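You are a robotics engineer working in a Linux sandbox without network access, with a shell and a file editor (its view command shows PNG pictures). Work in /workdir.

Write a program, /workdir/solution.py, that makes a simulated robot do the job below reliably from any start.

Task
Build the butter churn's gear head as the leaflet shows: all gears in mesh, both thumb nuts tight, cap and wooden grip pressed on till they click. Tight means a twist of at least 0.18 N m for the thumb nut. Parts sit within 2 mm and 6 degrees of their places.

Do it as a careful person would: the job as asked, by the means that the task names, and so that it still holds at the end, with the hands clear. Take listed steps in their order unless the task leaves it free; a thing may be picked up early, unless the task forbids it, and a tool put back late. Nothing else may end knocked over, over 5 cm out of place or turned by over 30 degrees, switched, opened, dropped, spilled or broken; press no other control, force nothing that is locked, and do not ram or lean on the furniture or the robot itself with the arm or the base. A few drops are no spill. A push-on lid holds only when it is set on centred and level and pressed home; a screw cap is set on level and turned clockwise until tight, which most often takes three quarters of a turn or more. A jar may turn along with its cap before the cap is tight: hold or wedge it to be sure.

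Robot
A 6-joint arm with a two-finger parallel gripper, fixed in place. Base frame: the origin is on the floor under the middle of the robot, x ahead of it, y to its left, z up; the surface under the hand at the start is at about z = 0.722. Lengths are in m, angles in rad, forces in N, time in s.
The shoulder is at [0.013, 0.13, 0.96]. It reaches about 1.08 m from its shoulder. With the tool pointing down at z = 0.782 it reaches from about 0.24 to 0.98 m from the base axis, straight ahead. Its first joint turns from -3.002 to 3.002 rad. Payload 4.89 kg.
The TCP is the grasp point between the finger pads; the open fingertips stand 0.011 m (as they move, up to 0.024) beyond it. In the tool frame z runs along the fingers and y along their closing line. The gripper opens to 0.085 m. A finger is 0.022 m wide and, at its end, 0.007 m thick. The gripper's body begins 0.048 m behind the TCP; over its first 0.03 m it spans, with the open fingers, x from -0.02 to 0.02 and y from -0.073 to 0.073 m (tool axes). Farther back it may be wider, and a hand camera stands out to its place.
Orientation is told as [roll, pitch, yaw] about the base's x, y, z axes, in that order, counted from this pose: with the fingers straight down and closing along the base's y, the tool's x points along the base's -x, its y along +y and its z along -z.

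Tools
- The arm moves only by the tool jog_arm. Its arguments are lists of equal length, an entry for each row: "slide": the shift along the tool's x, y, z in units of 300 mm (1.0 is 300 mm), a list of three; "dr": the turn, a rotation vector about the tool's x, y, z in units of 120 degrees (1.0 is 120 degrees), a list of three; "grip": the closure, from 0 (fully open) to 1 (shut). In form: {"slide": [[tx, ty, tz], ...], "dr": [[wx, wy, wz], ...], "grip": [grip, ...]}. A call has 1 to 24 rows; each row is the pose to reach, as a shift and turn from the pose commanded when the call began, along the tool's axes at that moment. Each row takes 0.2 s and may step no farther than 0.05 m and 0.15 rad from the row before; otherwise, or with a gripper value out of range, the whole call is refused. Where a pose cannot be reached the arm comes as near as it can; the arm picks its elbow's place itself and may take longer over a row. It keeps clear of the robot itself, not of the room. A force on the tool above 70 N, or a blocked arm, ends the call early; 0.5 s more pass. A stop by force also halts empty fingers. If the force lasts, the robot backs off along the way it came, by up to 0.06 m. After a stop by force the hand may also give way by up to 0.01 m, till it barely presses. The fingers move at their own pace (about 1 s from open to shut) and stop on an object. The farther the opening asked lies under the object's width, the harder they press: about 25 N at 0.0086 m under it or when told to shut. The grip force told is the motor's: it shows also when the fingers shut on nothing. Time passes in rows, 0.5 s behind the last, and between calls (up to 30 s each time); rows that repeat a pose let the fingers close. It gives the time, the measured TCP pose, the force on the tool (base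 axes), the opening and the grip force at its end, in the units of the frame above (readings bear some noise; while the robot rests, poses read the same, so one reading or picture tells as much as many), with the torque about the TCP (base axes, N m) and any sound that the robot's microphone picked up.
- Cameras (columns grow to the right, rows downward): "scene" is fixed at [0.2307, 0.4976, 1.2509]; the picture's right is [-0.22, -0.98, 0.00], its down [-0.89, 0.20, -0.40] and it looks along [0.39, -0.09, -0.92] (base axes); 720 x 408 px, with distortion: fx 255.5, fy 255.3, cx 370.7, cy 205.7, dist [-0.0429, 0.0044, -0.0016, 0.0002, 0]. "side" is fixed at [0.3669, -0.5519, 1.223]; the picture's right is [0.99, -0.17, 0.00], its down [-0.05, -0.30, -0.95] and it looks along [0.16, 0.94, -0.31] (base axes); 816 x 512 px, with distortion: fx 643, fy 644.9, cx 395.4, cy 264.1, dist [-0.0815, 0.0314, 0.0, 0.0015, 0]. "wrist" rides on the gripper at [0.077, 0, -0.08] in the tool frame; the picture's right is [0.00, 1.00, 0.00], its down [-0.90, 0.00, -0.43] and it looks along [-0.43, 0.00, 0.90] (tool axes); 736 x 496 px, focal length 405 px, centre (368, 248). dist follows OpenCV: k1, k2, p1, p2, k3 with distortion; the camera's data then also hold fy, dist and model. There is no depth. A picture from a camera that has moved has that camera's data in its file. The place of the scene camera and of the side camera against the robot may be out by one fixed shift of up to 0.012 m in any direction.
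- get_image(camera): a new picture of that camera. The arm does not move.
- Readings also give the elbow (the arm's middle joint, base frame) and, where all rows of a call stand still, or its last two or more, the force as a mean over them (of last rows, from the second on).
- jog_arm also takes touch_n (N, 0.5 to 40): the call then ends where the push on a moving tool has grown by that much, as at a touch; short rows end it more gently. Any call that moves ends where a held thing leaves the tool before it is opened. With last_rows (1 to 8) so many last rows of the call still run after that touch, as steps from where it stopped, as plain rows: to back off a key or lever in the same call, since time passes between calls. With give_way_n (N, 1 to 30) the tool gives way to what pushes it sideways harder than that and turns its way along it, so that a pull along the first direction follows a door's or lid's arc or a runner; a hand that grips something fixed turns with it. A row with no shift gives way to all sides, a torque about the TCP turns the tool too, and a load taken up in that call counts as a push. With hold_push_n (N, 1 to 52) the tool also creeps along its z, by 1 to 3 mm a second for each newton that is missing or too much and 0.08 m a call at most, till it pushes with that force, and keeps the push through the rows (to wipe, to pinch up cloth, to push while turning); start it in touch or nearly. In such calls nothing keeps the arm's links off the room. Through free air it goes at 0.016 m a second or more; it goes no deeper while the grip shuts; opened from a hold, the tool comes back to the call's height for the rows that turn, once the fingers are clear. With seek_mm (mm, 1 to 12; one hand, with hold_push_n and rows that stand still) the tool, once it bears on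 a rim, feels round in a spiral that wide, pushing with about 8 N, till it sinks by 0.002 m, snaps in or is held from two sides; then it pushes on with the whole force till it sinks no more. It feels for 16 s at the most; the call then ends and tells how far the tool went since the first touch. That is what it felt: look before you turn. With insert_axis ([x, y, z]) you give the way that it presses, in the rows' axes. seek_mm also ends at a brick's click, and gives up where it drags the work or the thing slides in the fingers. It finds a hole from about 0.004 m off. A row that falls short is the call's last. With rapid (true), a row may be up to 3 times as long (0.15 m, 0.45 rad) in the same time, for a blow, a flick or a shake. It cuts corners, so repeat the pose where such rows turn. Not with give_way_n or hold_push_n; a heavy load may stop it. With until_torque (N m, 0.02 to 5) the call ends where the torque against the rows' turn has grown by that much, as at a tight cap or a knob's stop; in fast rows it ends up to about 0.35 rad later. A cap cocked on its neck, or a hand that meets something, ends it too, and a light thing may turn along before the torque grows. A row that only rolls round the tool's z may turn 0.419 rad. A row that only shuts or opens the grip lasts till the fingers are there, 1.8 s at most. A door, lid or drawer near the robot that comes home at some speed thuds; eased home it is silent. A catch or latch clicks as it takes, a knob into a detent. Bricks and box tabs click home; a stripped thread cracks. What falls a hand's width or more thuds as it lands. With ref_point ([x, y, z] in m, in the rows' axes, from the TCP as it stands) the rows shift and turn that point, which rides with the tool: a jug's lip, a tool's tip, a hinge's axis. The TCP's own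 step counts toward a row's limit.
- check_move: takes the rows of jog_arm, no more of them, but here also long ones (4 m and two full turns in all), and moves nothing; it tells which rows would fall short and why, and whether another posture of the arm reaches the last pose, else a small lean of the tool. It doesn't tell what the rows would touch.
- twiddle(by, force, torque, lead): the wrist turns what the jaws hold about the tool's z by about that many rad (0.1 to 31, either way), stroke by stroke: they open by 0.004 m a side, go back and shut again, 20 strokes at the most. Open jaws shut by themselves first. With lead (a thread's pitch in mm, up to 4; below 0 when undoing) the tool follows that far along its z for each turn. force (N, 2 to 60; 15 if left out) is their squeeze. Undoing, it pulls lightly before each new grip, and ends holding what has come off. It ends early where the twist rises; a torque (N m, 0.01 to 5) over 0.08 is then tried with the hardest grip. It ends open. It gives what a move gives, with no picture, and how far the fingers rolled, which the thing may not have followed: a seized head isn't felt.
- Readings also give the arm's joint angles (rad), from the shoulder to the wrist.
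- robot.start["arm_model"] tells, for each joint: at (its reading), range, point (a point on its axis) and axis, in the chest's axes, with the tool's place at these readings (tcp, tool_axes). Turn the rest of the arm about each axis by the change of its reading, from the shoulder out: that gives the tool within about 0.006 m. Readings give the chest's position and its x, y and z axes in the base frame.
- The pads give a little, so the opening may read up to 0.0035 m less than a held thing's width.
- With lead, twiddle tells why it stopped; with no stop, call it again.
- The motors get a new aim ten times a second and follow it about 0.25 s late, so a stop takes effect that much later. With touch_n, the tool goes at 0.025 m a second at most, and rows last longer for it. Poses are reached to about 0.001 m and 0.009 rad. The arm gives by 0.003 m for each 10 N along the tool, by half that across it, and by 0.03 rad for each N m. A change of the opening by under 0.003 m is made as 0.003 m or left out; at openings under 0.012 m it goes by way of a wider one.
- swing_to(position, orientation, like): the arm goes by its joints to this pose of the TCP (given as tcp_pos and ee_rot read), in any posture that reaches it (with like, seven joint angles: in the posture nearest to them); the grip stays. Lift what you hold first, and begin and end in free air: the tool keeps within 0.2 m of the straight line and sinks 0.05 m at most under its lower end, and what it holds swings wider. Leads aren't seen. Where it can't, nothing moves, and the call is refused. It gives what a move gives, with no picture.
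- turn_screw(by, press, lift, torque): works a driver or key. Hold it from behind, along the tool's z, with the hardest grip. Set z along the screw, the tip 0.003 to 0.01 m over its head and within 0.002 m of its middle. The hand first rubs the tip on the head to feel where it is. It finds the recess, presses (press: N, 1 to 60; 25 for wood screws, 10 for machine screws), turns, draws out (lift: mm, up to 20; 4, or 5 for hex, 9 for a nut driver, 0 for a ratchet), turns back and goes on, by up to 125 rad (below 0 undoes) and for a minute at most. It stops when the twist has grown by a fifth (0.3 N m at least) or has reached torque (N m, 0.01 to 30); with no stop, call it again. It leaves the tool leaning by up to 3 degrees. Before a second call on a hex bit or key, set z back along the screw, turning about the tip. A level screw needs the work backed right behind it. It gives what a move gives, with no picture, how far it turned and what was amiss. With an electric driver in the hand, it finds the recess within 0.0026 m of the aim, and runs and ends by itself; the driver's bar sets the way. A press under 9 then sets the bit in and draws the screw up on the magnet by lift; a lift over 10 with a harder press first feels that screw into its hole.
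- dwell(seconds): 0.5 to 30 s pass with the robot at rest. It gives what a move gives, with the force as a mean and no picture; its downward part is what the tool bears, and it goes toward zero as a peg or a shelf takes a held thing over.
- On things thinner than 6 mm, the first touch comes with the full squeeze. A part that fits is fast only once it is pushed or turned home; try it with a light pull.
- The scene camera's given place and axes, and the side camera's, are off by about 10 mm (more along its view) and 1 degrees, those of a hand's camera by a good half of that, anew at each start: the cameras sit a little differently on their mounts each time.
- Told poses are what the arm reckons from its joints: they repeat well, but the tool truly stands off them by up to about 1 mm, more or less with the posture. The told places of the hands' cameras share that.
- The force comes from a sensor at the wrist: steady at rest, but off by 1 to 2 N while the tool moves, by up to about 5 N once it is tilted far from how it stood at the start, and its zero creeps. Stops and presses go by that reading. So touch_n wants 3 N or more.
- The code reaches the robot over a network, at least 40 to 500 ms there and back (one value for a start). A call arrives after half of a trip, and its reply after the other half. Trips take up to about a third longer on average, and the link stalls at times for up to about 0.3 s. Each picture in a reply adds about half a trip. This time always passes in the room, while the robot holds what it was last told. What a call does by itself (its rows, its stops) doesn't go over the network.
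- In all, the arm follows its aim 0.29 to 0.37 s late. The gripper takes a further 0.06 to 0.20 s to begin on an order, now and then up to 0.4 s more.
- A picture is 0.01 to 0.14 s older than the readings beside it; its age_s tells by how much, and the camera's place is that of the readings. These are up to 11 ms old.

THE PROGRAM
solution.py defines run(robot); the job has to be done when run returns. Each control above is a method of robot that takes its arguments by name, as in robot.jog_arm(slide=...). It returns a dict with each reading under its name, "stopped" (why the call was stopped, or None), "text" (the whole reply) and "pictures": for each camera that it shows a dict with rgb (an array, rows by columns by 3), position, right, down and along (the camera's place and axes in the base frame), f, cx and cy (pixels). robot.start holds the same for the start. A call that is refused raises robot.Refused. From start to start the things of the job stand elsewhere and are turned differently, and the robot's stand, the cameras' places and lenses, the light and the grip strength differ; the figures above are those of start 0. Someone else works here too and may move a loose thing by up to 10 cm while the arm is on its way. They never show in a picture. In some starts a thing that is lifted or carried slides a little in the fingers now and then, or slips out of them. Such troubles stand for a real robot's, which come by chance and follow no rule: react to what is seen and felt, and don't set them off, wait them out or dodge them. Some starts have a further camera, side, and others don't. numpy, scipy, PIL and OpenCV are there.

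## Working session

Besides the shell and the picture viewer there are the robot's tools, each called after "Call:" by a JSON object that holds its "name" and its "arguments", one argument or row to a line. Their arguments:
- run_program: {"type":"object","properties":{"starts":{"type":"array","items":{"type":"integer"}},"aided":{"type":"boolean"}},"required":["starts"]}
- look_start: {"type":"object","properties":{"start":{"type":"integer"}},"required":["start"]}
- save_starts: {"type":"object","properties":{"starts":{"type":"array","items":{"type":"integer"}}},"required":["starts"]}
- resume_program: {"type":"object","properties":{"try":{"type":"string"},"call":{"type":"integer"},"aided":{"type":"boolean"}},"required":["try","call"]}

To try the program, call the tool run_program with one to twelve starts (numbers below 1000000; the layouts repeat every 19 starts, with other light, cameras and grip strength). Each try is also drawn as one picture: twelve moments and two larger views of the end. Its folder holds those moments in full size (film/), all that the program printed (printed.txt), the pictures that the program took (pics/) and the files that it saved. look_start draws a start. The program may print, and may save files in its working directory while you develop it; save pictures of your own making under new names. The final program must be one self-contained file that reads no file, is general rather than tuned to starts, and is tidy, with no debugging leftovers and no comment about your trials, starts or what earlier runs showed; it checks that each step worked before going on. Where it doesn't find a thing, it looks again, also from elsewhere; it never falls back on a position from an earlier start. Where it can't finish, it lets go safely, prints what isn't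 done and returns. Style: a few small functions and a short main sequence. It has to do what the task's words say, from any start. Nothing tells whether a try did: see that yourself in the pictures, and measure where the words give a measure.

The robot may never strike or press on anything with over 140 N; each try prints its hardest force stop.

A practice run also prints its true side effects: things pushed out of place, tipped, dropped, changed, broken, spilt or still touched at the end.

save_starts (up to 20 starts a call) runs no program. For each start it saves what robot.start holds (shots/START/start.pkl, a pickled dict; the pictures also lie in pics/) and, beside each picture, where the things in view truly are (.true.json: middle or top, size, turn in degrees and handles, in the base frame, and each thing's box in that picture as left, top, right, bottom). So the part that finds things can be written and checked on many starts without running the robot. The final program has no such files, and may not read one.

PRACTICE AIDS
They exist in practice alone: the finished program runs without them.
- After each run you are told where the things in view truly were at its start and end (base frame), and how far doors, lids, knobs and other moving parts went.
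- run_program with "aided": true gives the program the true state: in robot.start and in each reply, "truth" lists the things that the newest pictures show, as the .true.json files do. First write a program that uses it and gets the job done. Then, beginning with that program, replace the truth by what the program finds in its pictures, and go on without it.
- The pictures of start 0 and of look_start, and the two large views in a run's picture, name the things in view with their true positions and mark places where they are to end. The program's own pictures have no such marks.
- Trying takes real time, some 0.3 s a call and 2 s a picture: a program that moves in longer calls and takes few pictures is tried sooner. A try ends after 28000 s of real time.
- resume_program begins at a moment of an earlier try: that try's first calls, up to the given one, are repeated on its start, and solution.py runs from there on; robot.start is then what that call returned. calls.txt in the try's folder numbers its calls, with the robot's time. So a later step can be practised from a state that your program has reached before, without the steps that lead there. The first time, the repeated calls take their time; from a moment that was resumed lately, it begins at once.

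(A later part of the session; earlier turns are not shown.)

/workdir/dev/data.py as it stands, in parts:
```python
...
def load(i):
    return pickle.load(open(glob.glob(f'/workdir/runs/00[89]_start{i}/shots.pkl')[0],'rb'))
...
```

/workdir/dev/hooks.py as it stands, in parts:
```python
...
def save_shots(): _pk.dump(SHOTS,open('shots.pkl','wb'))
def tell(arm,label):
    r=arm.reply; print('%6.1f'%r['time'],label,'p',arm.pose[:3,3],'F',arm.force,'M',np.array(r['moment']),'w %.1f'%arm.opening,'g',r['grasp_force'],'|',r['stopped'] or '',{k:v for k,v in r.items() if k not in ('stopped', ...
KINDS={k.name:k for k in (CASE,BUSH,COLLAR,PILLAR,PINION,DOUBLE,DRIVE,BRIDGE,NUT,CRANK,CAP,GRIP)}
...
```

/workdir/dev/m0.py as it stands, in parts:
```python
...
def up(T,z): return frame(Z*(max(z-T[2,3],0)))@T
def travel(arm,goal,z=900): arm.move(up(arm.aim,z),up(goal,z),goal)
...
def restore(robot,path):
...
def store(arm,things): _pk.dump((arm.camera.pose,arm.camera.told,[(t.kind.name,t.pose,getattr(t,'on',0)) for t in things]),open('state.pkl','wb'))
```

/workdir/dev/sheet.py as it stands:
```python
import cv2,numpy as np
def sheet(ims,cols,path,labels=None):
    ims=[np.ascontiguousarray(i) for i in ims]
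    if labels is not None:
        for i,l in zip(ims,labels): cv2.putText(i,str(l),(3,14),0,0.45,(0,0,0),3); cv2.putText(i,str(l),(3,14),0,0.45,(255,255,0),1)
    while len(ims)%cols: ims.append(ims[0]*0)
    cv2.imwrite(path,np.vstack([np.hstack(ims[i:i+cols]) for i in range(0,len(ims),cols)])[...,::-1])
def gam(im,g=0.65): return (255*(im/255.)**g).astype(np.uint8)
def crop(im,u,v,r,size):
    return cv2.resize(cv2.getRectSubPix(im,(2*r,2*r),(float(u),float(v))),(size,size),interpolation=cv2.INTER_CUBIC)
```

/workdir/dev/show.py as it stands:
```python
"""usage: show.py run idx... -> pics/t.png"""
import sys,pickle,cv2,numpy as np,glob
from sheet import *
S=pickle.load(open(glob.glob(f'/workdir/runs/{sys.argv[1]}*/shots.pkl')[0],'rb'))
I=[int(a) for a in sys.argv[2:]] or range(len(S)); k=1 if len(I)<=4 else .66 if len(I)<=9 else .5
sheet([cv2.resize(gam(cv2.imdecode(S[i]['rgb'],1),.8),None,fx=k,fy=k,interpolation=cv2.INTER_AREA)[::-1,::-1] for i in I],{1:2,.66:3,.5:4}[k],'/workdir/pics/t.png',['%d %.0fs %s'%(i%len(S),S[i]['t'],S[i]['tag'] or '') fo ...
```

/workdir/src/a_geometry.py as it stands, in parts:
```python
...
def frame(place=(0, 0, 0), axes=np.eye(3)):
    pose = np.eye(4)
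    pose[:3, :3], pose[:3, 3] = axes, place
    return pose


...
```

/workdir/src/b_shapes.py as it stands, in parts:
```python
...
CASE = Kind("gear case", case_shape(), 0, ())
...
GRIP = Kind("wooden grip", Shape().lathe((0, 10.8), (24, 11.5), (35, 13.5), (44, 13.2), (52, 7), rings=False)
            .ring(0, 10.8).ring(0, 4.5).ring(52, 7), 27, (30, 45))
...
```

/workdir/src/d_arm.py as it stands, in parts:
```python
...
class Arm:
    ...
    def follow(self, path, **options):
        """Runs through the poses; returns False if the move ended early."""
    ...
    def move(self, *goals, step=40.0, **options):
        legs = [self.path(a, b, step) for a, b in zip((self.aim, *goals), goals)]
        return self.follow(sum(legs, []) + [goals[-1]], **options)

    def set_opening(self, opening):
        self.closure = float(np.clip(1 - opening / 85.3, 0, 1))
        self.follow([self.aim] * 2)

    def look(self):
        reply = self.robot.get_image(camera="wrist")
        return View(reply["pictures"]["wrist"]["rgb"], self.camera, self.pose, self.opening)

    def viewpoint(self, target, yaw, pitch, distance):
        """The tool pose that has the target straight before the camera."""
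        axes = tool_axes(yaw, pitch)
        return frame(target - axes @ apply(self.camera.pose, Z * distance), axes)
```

```bash
cd /workdir && cut -c1-230 runs/013_start8/printed.txt; ./py dev/show.py 013; cat runs/013_start8/calls.txt | tail -50 | cut -c1-160
```

```text
crank found 0.52 0.61 [-0.1   0.38 -0.26 -0.    0.   -0.01] clear 67.6
 551.1 down p [234.2 734.4 757.5] F [ 0.  -0.6  0.8] M [ 0.11 -0.01  0.01] w 28.8 g 0.1 |  
   err [-1.23  0.22  0.04 -0.06  0.15  0.05]
 552.9 shut p [234.2 734.4 757.7] F [-0.1 -1.   1.3] M [ 0.13 -0.03  0.  ] w 16.0 g 42.8 |  {'mean force': [-0.01, -0.64, 1.05]}
 559.8 hover p [512.7 482.  864.3] F [-0.1 -0.8 -0.7] M [ 0.13 -0.03  0.01] w 16.0 g 42.7 |  
   inhand [-0.23  0.13  0.47] [-0.05 -0.25  0.26] [0.57] case [-0.13 -0.21  0.    0.   -0.    0.03] [0.31]
 563.9   h 15.7/16.0 p [512.7 482.2 849.5] F [ 0.2 -0.9 -0.5] M [ 0.15  0.   -0.01] w 16.0 g 43.3 |  
 566.0   h 10.7/11.0 p [512.7 482.3 844.5] F [-0.6 -0.4 -0.5] M [0.12 0.01 0.03] w 16.0 g 42.3 |  
 568.0   h 4.6/5.0 p [512.6 482.8 838.4] F [ 0.1 -0.4 -0.5] M [0.11 0.01 0.02] w 16.0 g 42.7 |  
 570.2   h 0.1/-1.5 p [512.6 482.9 833.9] F [-1.  -2.   4.9] M [ 0.22 -0.02  0.01] w 16.0 g 42.4 |  
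crank [ 0.44  1.1   0.1  -0.4   0.46 -1.08] [0.23]
axle cap found 0.88 0.88 [ 0.46 -0.44  0.09 -0.   -0.    0.  ] clear 156.4
 588.0 down p [233.2 576.9 754.2] F [-0.5 -1.   1.6] M [ 0.13 -0.02  0.01] w 34.4 g 0.1 | stopped in row 5: the force on the tool changed by as much as was asked; the commanded pose now lies on the row's line, as far along as the 
   err [-0.9  -0.82 -4.87  0.23 -0.07  0.19]
 589.9 shut p [233.5 576.8 754.8] F [ 1.  -1.1  3.4] M [ 0.1  -0.01  0.  ] w 22.1 g 42.9 |  {'mean force': [0.6, -1.2, 2.79]}
 593.5 hover p [531.  512.1 870.6] F [-0.2 -0.8  1.1] M [0.13 0.   0.  ] w 22.1 g 42.9 |  
   inhand [ 0.37  0.1  -0.04] [ 0.03  0.04 -0.  ] [0.62] case [-0.01  0.    0.   -0.    0.   -0.  ] [-0.05]
 600.5   h 2.7 p [531.7 512.6 855.8] F [ 0.6 -0.9  1.6] M [ 0.13 -0.02  0.01] w 22.1 g 42.5 | stopped in row 22: the force on the tool changed by as much as was asked; the commanded pose now lies on the row's line, as far along as
 602.8   h 2.7 p [531.5 512.4 855.8] F [ 0.9 -0.8  2.2] M [ 0.1  -0.02 -0.01] w 22.1 g 42.2 | stopped in row 8: the force on the tool changed by as much as was asked; the commanded pose now lies on the row's line, as far along as 
 605.5   h 2.7 p [531.3 512.3 855.8] F [ 1.1 -0.7  1.8] M [0.15 0.02 0.  ] w 22.1 g 42.9 | stopped in row 9: the force on the tool changed by as much as was asked; the commanded pose now lies on the row's line, as far along as the
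 608.5   h 2.7 p [531.2 512.3 855.8] F [ 0.7 -0.5  2.2] M [ 0.09  0.05 -0.01] w 22.1 g 43.0 | stopped in row 11: the force on the tool changed by as much as was asked; the commanded pose now lies on the row's line, as far along as
cap [-0.55 -0.16  3.43  0.34 -0.75  0.  ] [0.86]
grip 0.1580536180630954
[0.16] [[  0.01  -0.99   0.14 663.47]
 [  0.09  -0.14  -0.99 501.74]
 [  1.     0.02   0.08 741.68]
 [  0.     0.     0.     1.  ]]
9
198 462.2 s get_image
199 514.6 s twiddle
200 514.9 s get_image
201 536.9 s twiddle
202 537.1 s get_image
203 538.6 s jog_arm
204 540.0 s jog_arm
205 540.3 s get_image
206 544.3 s jog_arm
207 545.7 s jog_arm
208 546.0 s get_image
209 547.8 s jog_arm
210 549.3 s jog_arm
211 551.1 s jog_arm
212 552.9 s jog_arm
213 558.6 s jog_arm
214 559.8 s jog_arm
215 560.0 s get_image
216 563.9 s jog_arm
217 566.0 s jog_arm
218 568.0 s jog_arm
219 570.2 s jog_arm
220 572.3 s jog_arm
221 573.7 s jog_arm
222 574.0 s get_image
223 579.9 s jog_arm
224 581.3 s jog_arm
225 583.0 s jog_arm
226 583.2 s get_image
227 584.9 s jog_arm
228 586.3 s jog_arm
229 588.0 s jog_arm
230 589.9 s jog_arm
231 593.5 s jog_arm
232 593.8 s get_image
233 595.3 s jog_arm
234 600.5 s jog_arm
235 602.8 s jog_arm
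236 605.5 s jog_arm
237 608.5 s jog_arm
238 608.7 s get_image
239 610.6 s jog_arm
240 612.0 s jog_arm
241 612.3 s get_image
242 615.7 s jog_arm
243 617.3 s jog_arm
244 617.6 s get_image
245 622.0 s jog_arm
246 623.3 s jog_arm
247 623.5 s get_image
```

View /workdir/pics/t.png

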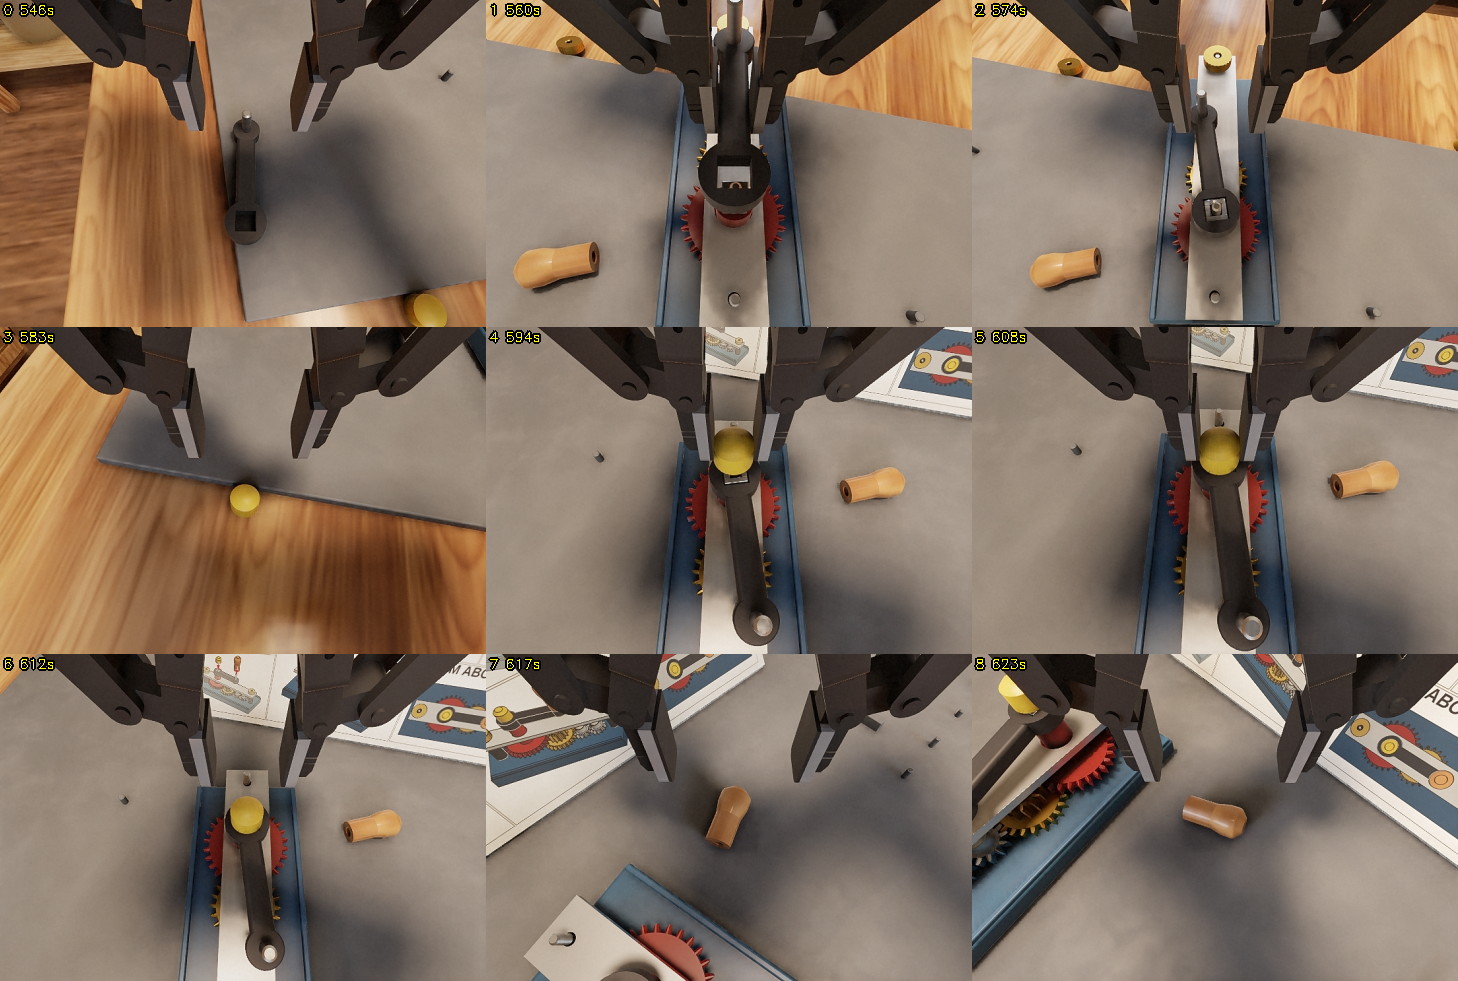

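```bash
cd /workdir && cat > dev/tr.py <<'E'
import sys,pickle,glob
S=pickle.load(open(glob.glob(f'/workdir/runs/{sys.argv[1]}*/shots.pkl')[0],'rb'))
for i,s in enumerate(S):
    print(i,'%.0f'%s['t'],[(t['name'][:9],[round(1000*c,1) for c in t['centre']],t['yaw'],t['tilt']) for t in s['truth'] or [] if any(a in t['name'] for a in sys.argv[2:])])
E
./py dev/tr.py 012 drive; ./py dev/tr.py 013 drive crank cap grip; ./py - <<'E'
import pickle,glob
S=pickle.load(open(glob.glob('/workdir/runs/013*/shots.pkl')[0],'rb'))
print(S[6]['truth'][0]); print([t for t in S[6]['truth'] if 'cap' in t['name'] or 'grip' in t['name']])
E
```

```text
0 312 [('drive gea', [530.0, 512.0, 792.0], 58.0, 0)]
1 324 [('drive gea', [530.0, 512.0, 792.0], 58.0, 0)]
2 324 [('drive gea', [530.0, 512.0, 792.0], 58.0, 0)]
3 331 [('drive gea', [530.0, 512.0, 792.0], 58.0, 0)]
4 343 [('drive gea', [530.0, 512.0, 792.0], 58.0, 0)]
5 350 [('drive gea', [530.0, 512.0, 792.0], 58.0, 0)]
6 360 [('drive gea', [530.0, 512.0, 792.0], 58.0, 0)]
7 365 [('drive gea', [530.0, 512.0, 792.0], 58.0, 0)]
8 408 [('drive gea', [530.0, 512.0, 792.0], 58.0, 0)]
9 462 [('drive gea', [530.0, 512.0, 792.0], 58.0, 0)]
10 515 [('drive gea', [530.0, 512.0, 792.0], 58.0, 0)]
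11 537 [('drive gea', [530.0, 512.0, 792.0], 58.0, 0)]
0 546 [('drive gea', [530.0, 512.0, 792.0], 58.0, 0), ('crank', [238.0, 737.0, 749.0], 36.0, 0), ('axle cap', [232.0, 576.0, 730.0], 131.0, 0), ('wooden gr', [657.0, 467.0, 744.0], 78.0, 86)]
1 560 [('drive gea', [530.0, 512.0, 792.0], 58.0, 0), ('crank', [510.0, 478.0, 856.0], -122.0, 0), ('axle cap', [232.0, 576.0, 730.0], 131.0, 0), ('wooden gr', [657.0, 467.0, 744.0], 78.0, 86)]
2 574 [('drive gea', [531.0, 511.0, 792.0], 66.0, 1), ('crank', [515.0, 474.0, 823.0], -114.0, 6), ('axle cap', [232.0, 576.0, 730.0], 131.0, 0), ('wooden gr', [657.0, 468.0, 744.0], 78.0, 86)]
3 583 [('drive gea', [531.0, 511.0, 792.0], 66.0, 1), ('crank', [515.0, 474.0, 823.0], -114.0, 6), ('axle cap', [232.0, 576.0, 730.0], 131.0, 0), ('wooden gr', [657.0, 468.0, 744.0], 78.0, 86)]
4 594 [('drive gea', [531.0, 511.0, 792.0], 66.0, 1), ('crank', [515.0, 474.0, 823.0], -114.0, 6), ('axle cap', [530.0, 511.0, 846.0], 134.0, 0), ('wooden gr', [657.0, 468.0, 744.0], 78.0, 86)]
5 608 [('drive gea', [531.0, 511.0, 792.0], 65.0, 1), ('crank', [515.0, 474.0, 823.0], -115.0, 5), ('axle cap', [531.0, 511.0, 831.0], 134.0, 0), ('wooden gr', [657.0, 468.0, 744.0], 78.0, 86)]
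6 612 [('drive gea', [531.0, 511.0, 792.0], 65.0, 1), ('crank', [515.0, 474.0, 823.0], -115.0, 5), ('axle cap', [531.0, 511.0, 831.0], 134.0, 0), ('wooden gr', [657.0, 468.0, 744.0], 78.0, 86)]
7 617 [('drive gea', [531.0, 511.0, 792.0], 65.0, 1), ('crank', [515.0, 474.0, 823.0], -115.0, 5), ('axle cap', [531.0, 511.0, 831.0], 134.0, 0), ('wooden gr', [657.0, 468.0, 744.0], 78.0, 86)]
8 623 [('drive gea', [531.0, 511.0, 792.0], 65.0, 1), ('crank', [515.0, 474.0, 823.0], -115.0, 5), ('axle cap', [531.0, 511.0, 831.0], 134.0, 0), ('wooden gr', [657.0, 468.0, 744.0], 78.0, 86)]
{'name': 'gear case', 'centre': [0.503, 0.466, 0.781], 'size': [0.25, 0.104, 0.1], 'yaw': -122.0, 'tilt': 0, 'foot_top_z': [0.731, 0.83]}
[{'name': 'axle cap', 'centre': [0.531, 0.511, 0.831], 'size': [0.022, 0.022, 0.017], 'yaw': 134.0, 'tilt': 0, 'foot_top_z': [0.823, 0.84]}, {'name': 'wooden grip', 'centre': [0.657, 0.468, 0.744], 'size': [0.027, 0.027, 0.052], 'yaw': 78.0, 'tilt': 86, 'foot_top_z': [0.724, 0.763]}]
```

View /workdir/runs/013_start8/film.png

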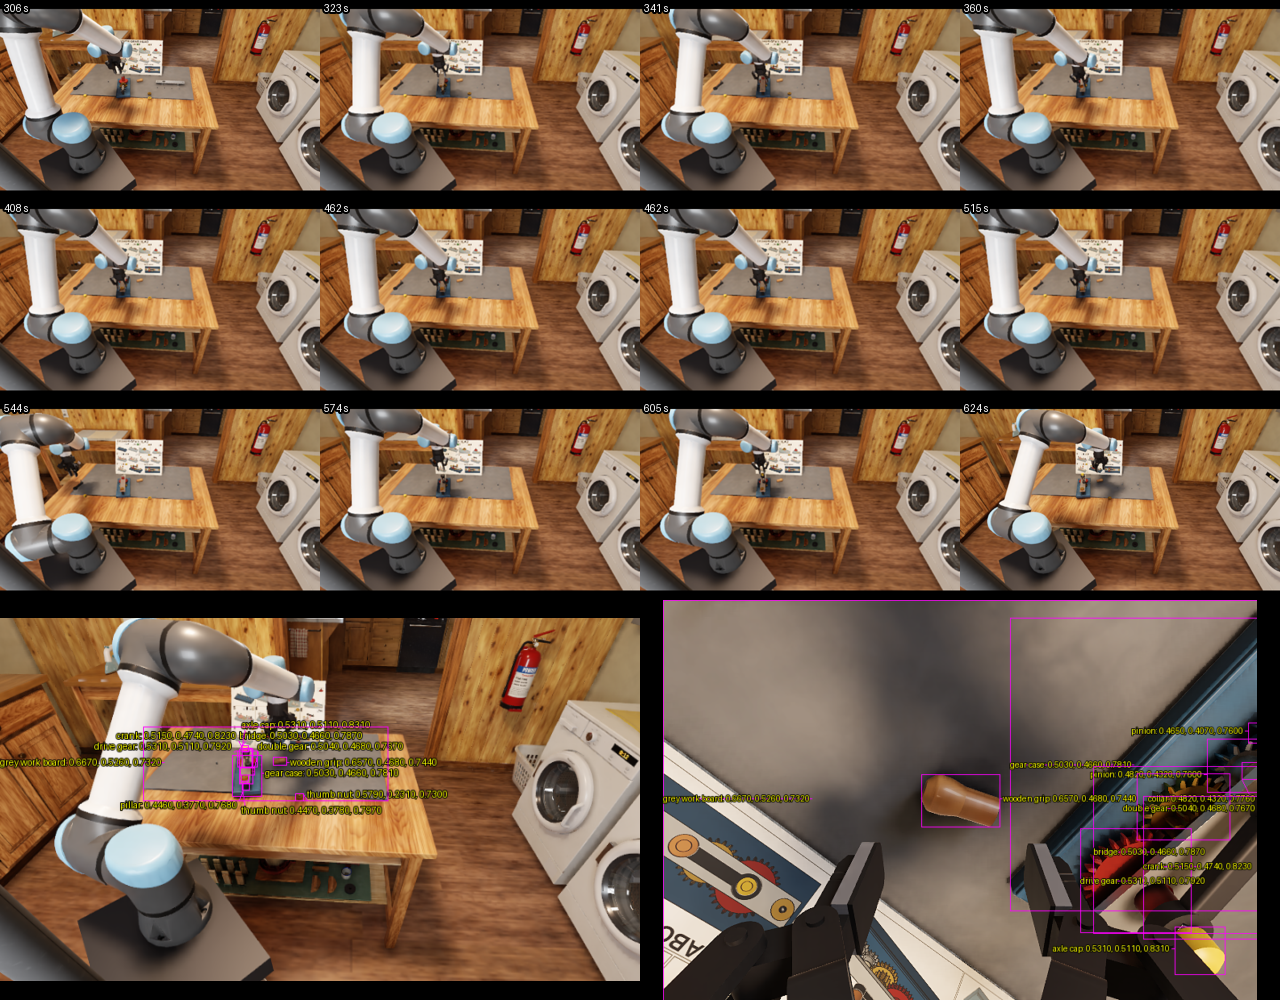

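```bash
cd /workdir && sed -i "s/'chest position','chest axes')}/'chest position','chest axes') and not k.startswith('stopped in')}/; s/r\['stopped'\] or ''/(r['stopped'] or '')[:60]/" dev/hooks.py && cat > dev/m4.py <<'E'
def tr(*names): print('    truth',[(t['name'][:9],[round(1000*c,1) for c in t['centre']],t['yaw'],t['tilt']) for t in STATE['truth'] or [] if any(a in t['name'] for a in names)])
def run(robot):
    arm,things=restore(robot,'/workdir/runs/013_start8/state.pkl'); get=lambda k:[t for t in things if t.kind is k][-1]
    case=get(CASE); arm.closure=1.0
    try:
        for f in (8,12,16,20,25,30,40):
            arm.follow([arm.aim]*6,hold_push_n=f); tell(arm,'push %d'%f); arm.look(); tr('cap','crank')
            if 'click' in arm.reply['text']: print(arm.reply['text']); break
        arm.move(frame(Z*3)@arm.aim) if 0 else None
        arm.set_opening(34); arm.move(up(arm.aim,900)); v=arm.look(); tr('cap','crank','case')
        g=get(GRIP); V=[]
        for yaw in (0,1.6):
            travel(arm,arm.viewpoint(g.middle,yaw,0,200)); arm.set_opening(60); V.append(arm.look())
        store(arm,things)
    finally: save_shots()
E
./build dev/hooks.py dev/m0.py dev/m4.py
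```

```text
(no output)
```

Call:
{"name": "resume_program", "arguments": {
  "try": "013_start8",
  "call": 237,
  "aided": true
}}

```text
start 8: the program ran to its end; ended at 642 s after 24 calls; force stops 0; side effects: none; picture: runs/014_start8/film.png
truly, at the start (base frame, m): gear case middle [0.502, 0.467, 0.781], turned -122.0 degrees; wide bush middle [0.675, 0.356, 0.737], turned -36.0 degrees; pinion middle [0.831, 0.097, 0.739], turned -149.0 degrees; collar middle [0.642, 0.198, 0.738], turned 24.0 degrees; pinion middle [0.753, 0.475, 0.739], turned 63.0 degrees; collar middle [0.651, 0.381, 0.738], turned -156.0 degrees; double gear middle [0.346, 0.607, 0.746], turned -10.0 degrees; drive gear middle [0.444, 0.75, 0.76], turned 62.0 degrees; pillar middle [0.795, 0.427, 0.747], turned -118.0 degrees; pillar middle [0.674, 0.539, 0.747], turned -44.0 degrees; bridge middle [0.83, 0.279, 0.746], turned -45.0 degrees; crank middle [0.238, 0.737, 0.749], turned 36.0 degrees; thumb nut middle [0.605, 0.269, 0.738], turned -154.0 degrees; thumb nut middle [0.579, 0.231, 0.73], turned 127.0 degrees; axle cap middle [0.232, 0.576, 0.73], turned 131.0 degrees; wooden grip middle [0.655, 0.462, 0.744], turned 158.0 degrees
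truly, at the end (base frame, m): gear case middle [0.503, 0.467, 0.781], turned -122.0 degrees; pinion middle [0.465, 0.407, 0.76], turned -122.0 degrees; pinion middle [0.482, 0.432, 0.76], turned 126.0 degrees; double gear middle [0.504, 0.469, 0.767], turned -17.0 degrees; drive gear middle [0.531, 0.511, 0.792], turned 66.0 degrees; pillar middle [0.446, 0.378, 0.768], turned -79.0 degrees; pillar middle [0.559, 0.555, 0.768], turned -18.0 degrees; bridge middle [0.503, 0.466, 0.787], turned -122.0 degrees; crank middle [0.515, 0.475, 0.823], turned -114.0 degrees; thumb nut middle [0.447, 0.378, 0.797], turned -132.0 degrees; thumb nut middle [0.579, 0.231, 0.73], turned 127.0 degrees; axle cap middle [0.531, 0.511, 0.83], turned 134.0 degrees; wooden grip middle [0.657, 0.468, 0.744], turned 78.0 degrees; grey work board middle [0.668, 0.527, 0.732], turned -45.0 degrees; gear head leaflet middle [0.783, 0.642, 0.864], turned -45.0 degrees
 610.9 push 8 p [532.  512.7 855.3] F [-1.  -2.5  9.4] M [0.1  0.06 0.  ] w 22.1 g 43.0 |  {'mean force': [-0.47, -2.1, 7.48]}
    truth [('crank', [515.0, 474.0, 823.0], -115.0, 5), ('axle cap', [531.0, 512.0, 831.0], 134.0, 0)]
 613.5 push 12 p [532.2 512.6 855.3] F [-1.3 -3.  11.8] M [0.08 0.05 0.  ] w 22.1 g 43.3 |  {'mean force': [-0.81, -3.51, 11.41]}
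    truth [('crank', [515.0, 474.0, 823.0], -115.0, 5), ('axle cap', [532.0, 512.0, 831.0], 134.0, 0)]
 615.9 push 16 p [532.2 512.7 855.2] F [-1.  -5.2 15.5] M [0.06 0.04 0.  ] w 22.1 g 43.6 |  {'mean force': [-0.9, -4.82, 15.11]}
    truth [('crank', [515.0, 474.0, 823.0], -115.0, 5), ('axle cap', [532.0, 512.0, 831.0], 134.0, 0)]
 618.4 push 20 p [532.  512.3 854.6] F [-1.3 -5.6 20. ] M [0.03 0.03 0.03] w 22.1 g 43.0 |  {'mean force': [-1.58, -5.79, 19.24], 'heard': 'snap'}
    truth [('crank', [515.0, 475.0, 823.0], -115.0, 5), ('axle cap', [531.0, 511.0, 830.0], 134.0, 0)]
 620.9 push 25 p [532.  512.4 854.5] F [-2.2 -6.1 24.1] M [0.03 0.05 0.01] w 22.1 g 42.3 |  {'mean force': [-2.12, -6.18, 24.0]}
    truth [('crank', [515.0, 475.0, 823.0], -114.0, 5), ('axle cap', [531.0, 511.0, 830.0], 134.0, 0)]
 623.4 push 30 p [532.1 512.4 854.5] F [-2.8 -6.9 28.3] M [ 0.03  0.11 -0.03] w 22.1 g 42.4 |  {'mean force': [-2.99, -7.06, 29.03]}
    truth [('crank', [515.0, 475.0, 823.0], -114.0, 5), ('axle cap', [531.0, 511.0, 830.0], 134.0, 0)]
 625.9 push 40 p [532.  512.4 853.2] F [-4.8 -8.5 39.3] M [-0.02  0.23 -0.04] w 22.1 g 42.7 |  {'mean force': [-4.52, -8.29, 37.88]}
    truth [('crank', [515.0, 475.0, 823.0], -114.0, 5), ('axle cap', [531.0, 511.0, 830.0], 134.0, 0)]
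    truth [('gear case', [503.0, 467.0, 781.0], -122.0, 0), ('crank', [515.0, 475.0, 823.0], -114.0, 5), ('axle cap', [531.0, 511.0, 830.0], 134.0, 0)]
```

```bash
cd /workdir && cat dev/data.py dev/sheet.py
./py - <<'E'
import pickle,glob,numpy as np,json
from data import *
S=pickle.load(open(glob.glob('/workdir/runs/014*/shots.pkl')[0],'rb'))
print({t['name']:t for s in S for t in s['truth'] if 'board' in t['name'] or 'leaf' in t['name']})
for i in range(19):
    d={}
    for f in glob.glob(f'/workdir/shots/{i}/pics/*.true.json'):
        for t in json.load(open(f))['things']: d[t['name']]=t
    print(i,[ (k,v) for k,v in d.items() if 'board' in k or 'leaf' in k], d['bridge']['centre'],d['gear case']['centre'],d['gear case']['yaw'])
L=load(0); print(len(L),L[0].keys())
for s in L[:13]: print(np.round(s['tcp'],3),np.round(s['position'],3),np.round(s['along'],2))
E
ls runs/008_start0 runs/014_start8; grep -l "leaflet" -r runs/*/*.txt | head
```

```text
import pickle,glob,json,numpy as np
def load(i):
    return pickle.load(open(glob.glob(f'/workdir/runs/00[89]_start{i}/shots.pkl')[0],'rb'))
def truth(i):
    th={}
    for f in glob.glob(f'/workdir/shots/{i%19}/pics/*.true.json'):
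        for t in json.load(open(f))['things']: th[(t['name'],tuple(t['centre']))]=t
    return [th[k] for k in sorted(th)]
import cv2,numpy as np
def sheet(ims,cols,path,labels=None):
    ims=[np.ascontiguousarray(i) for i in ims]
    if labels is not None:
        for i,l in zip(ims,labels): cv2.putText(i,str(l),(3,14),0,0.45,(0,0,0),3); cv2.putText(i,str(l),(3,14),0,0.45,(255,255,0),1)
    while len(ims)%cols: ims.append(ims[0]*0)
    cv2.imwrite(path,np.vstack([np.hstack(ims[i:i+cols]) for i in range(0,len(ims),cols)])[...,::-1])
def gam(im,g=0.65): return (255*(im/255.)**g).astype(np.uint8)
def crop(im,u,v,r,size):
    return cv2.resize(cv2.getRectSubPix(im,(2*r,2*r),(float(u),float(v))),(size,size),interpolation=cv2.INTER_CUBIC)
{'grey work board': {'name': 'grey work board', 'centre': [0.668, 0.527, 0.732], 'size': [0.94, 0.52, 0.021], 'yaw': -45.0, 'tilt': 0, 'foot_top_z': [0.722, 0.743]}, 'gear head leaflet': {'name': 'gear head leaflet', 'centre': [0.783, 0.642, 0.864], 'size': [0.42, 0.193, 0.265], 'yaw': -45.0, 'tilt': 0, 'foot_top_z': [0.731, 0.996]}}
0 [] [0.865, 0.385, 0.746] [0.602, 0.403, 0.778] -149.0
1 [] [0.901, 0.208, 0.746] [0.564, 0.353, 0.779] -144.0
2 [] [0.81, 0.235, 0.746] [0.589, 0.422, 0.781] 142.0
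3 [] [0.865, 0.243, 0.746] [0.632, 0.42, 0.781] -45.0
4 [] [0.892, 0.27, 0.746] [0.64, 0.48, 0.781] -52.0
5 [] [0.795, 0.243, 0.746] [0.564, 0.398, 0.781] -134.0
6 [] [0.771, 0.275, 0.746] [0.559, 0.432, 0.781] -153.0
7 [] [0.86, 0.262, 0.746] [0.508, 0.414, 0.779] -158.0
8 [] [0.83, 0.279, 0.746] [0.502, 0.467, 0.781] -122.0
9 [] [0.838, 0.26, 0.746] [0.605, 0.439, 0.781] -45.0
10 [] [0.759, 0.349, 0.746] [0.566, 0.556, 0.781] -21.0
11 [] [0.81, 0.216, 0.746] [0.453, 0.392, 0.779] -131.0
12 [] [0.946, 0.294, 0.746] [0.609, 0.445, 0.779] 55.0
13 [] [0.791, 0.31, 0.746] [0.609, 0.393, 0.781] -135.0
14 [] [0.957, 0.293, 0.746] [0.718, 0.461, 0.781] -43.0
15 [] [0.843, 0.199, 0.746] [0.513, 0.304, 0.781] -47.0
16 [] [0.858, 0.403, 0.746] [0.624, 0.58, 0.781] -45.0
17 [] [0.889, 0.298, 0.746] [0.671, 0.539, 0.781] 140.0
18 [] [0.847, 0.263, 0.746] [0.61, 0.435, 0.781] -44.0
19 dict_keys(['position', 'right', 'down', 'along', 'f', 'cx', 'cy', 'age_s', 'rgb', 'tcp', 'R', 'name', 'truth', 'width', 'q'])
[0.02  0.559 0.94 ] [0.019 0.49  1.027] [ 0.01  0.34 -0.94]
[0.188 0.527 0.94 ] [0.166 0.461 1.027] [ 0.11  0.32 -0.94]
[0.338 0.446 0.94 ] [0.298 0.39  1.028] [ 0.21  0.27 -0.94]
[0.458 0.323 0.94 ] [0.403 0.283 1.028] [ 0.28  0.19 -0.94]
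[0.534 0.169 0.94 ] [0.47  0.148 1.028] [ 0.32  0.1  -0.94]
[0.56 0.   0.94] [ 4.920e-01 -1.000e-03  1.028e+00] [ 0.34 -0.   -0.94]
[ 0.8   -0.     0.941] [ 7.250e-01 -1.000e-03  1.021e+00] [ 0.43 -0.   -0.9 ]
[0.776 0.193 0.94 ] [0.703 0.174 1.02 ] [ 0.42  0.1  -0.9 ]
[0.706 0.376 0.94 ] [0.639 0.339 1.02 ] [ 0.38  0.2  -0.9 ]
[0.595 0.535 0.94 ] [0.539 0.483 1.02 ] [ 0.32  0.29 -0.9 ]
[0.447 0.663 0.94 ] [0.405 0.598 1.02 ] [ 0.24  0.36 -0.9 ]
[0.274 0.752 0.94 ] [0.249 0.678 1.02 ] [ 0.15  0.4  -0.9 ]
[0.083 0.795 0.94 ] [0.077 0.718 1.02 ] [ 0.04  0.43 -0.9 ]
runs/008_start0:
calls.txt
film
film.png
pics
printed.txt
shots.pkl
solution.py

runs/014_start8:
calls.txt
film
film.png
pics
printed.txt
shots.pkl
solution.py
state.pkl
```

```bash
cd /workdir && cat > dev/sv.py <<'E'
import sys
from data import *; from sheet import *
L=load(int(sys.argv[1])); I=[int(a) for a in sys.argv[2:]] or range(12)
sheet([cv2.resize(L[i]['rgb'],None,fx=.5,fy=.5,interpolation=cv2.INTER_AREA)[::-1,::-1] for i in I],4,'/workdir/pics/t.png',list(I))
E
./py dev/sv.py 12; ./py - <<'E'
from data import *; from sheet import *
import cv2
ims=[]
for i in range(19):
    im=cv2.imread(f'/workdir/shots/{i}/pics/000_wrist.png') if 0 else cv2.imread(glob.glob(f'/workdir/shots/{i}/pics/*wrist.png')[0])
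    ims.append(cv2.resize(im[::-1,::-1,::-1],None,fx=.4,fy=.4,interpolation=cv2.INTER_AREA))
sheet(ims,5,'/workdir/pics/u.png',range(19))
import pickle
for i in range(19):
    s=pickle.load(open(f'/workdir/shots/{i}/start.pkl','rb')); print(i,s['tcp_pos'],s['ee_rot'],s['chest position'],s['pictures']['wrist']['f'],s['pictures']['wrist']['rgb'].shape,list(s['pictures']))
E
```

```text
0 [0.4529, 0.2851, 1.0174] [0.0, -0.002, 0.002] [0.0001, -0.0, 0.96] 404.6 (496, 736, 3) ['scene', 'wrist', 'side']
1 [0.4799, 0.2845, 1.0004] [0.0, 0.0, 0.0] [0.0, -0.0001, 0.96] 404.6 (496, 736, 3) ['scene', 'wrist', 'side']
2 [0.4912, 0.3136, 1.0529] [0.0, 0.0, 0.002] [0.0001, -0.0001, 0.96] 404.6 (496, 736, 3) ['scene', 'wrist', 'side']
3 [0.3067, 0.4892, 1.0011] [0.0, 0.0, 0.0] [0.0001, 0.0001, 0.96] 404.6 (496, 736, 3) ['scene', 'wrist', 'side']
4 [0.3481, 0.317, 0.9778] [0.0, 0.0, 0.0] [-0.0, -0.0001, 0.96] 404.6 (496, 736, 3) ['scene', 'wrist', 'side']
5 [0.3756, 0.4979, 0.9864] [0.0, 0.0, 0.002] [-0.0, -0.0001, 0.9599] 404.6 (496, 736, 3) ['scene', 'wrist', 'side']
6 [0.5667, 0.0619, 1.0081] [0.0, 0.002, 0.0] [0.0002, 0.0001, 0.9603] 404.6 (496, 736, 3) ['scene', 'wrist', 'side']
7 [0.3591, 0.2901, 1.0325] [0.0, 0.0, 0.0] [-0.0001, -0.0001, 0.9601] 404.6 (496, 736, 3) ['scene', 'wrist', 'side']
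8 [0.2824, 0.5252, 1.0208] [0.0, 0.0, 0.0] [0.0001, -0.0002, 0.9601] 404.6 (496, 736, 3) ['scene', 'wrist', 'side']
9 [0.5444, 0.1317, 1.0611] [0.0, 0.0, 0.0] [-0.0002, 0.0001, 0.9601] 404.6 (496, 736, 3) ['scene', 'wrist', 'side']
10 [0.5566, 0.067, 1.0571] [-0.002, -0.002, 0.002] [-0.0001, -0.0001, 0.96] 404.6 (496, 736, 3) ['scene', 'wrist', 'side']
11 [0.4261, 0.3464, 1.0408] [0.0, 0.002, 0.0] [-0.0, 0.0, 0.9601] 404.6 (496, 736, 3) ['scene', 'wrist', 'side']
12 [0.5176, 0.2153, 1.008] [0.0, 0.0, 0.0] [0.0, -0.0001, 0.9599] 404.6 (496, 736, 3) ['scene', 'wrist', 'side']
13 [0.1956, 0.4817, 1.0152] [0.0, 0.0, -0.002] [0.0, 0.0, 0.96] 404.6 (496, 736, 3) ['scene', 'wrist', 'side']
14 [0.3421, 0.4831, 1.0628] [0.0, 0.0, 0.0] [-0.0001, 0.0, 0.96] 404.6 (496, 736, 3) ['scene', 'wrist', 'side']
15 [0.4555, 0.3587, 1.0402] [0.0, 0.0, 0.0] [-0.0001, -0.0001, 0.96] 404.6 (496, 736, 3) ['scene', 'wrist', 'side']
16 [0.1255, 0.5483, 1.008] [-0.001, 0.0, 0.0] [0.0001, -0.0001, 0.9598] 404.6 (496, 736, 3) ['scene', 'wrist', 'side']
17 [0.3689, 0.5124, 0.9828] [0.0, 0.002, 0.0] [0.0003, 0.0, 0.9601] 404.6 (496, 736, 3) ['scene', 'wrist', 'side']
18 [0.3685, 0.2905, 1.0724] [0.0, 0.0, 0.0] [0.0001, -0.0, 0.9599] 404.6 (496, 736, 3) ['scene', 'wrist', 'side']
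```

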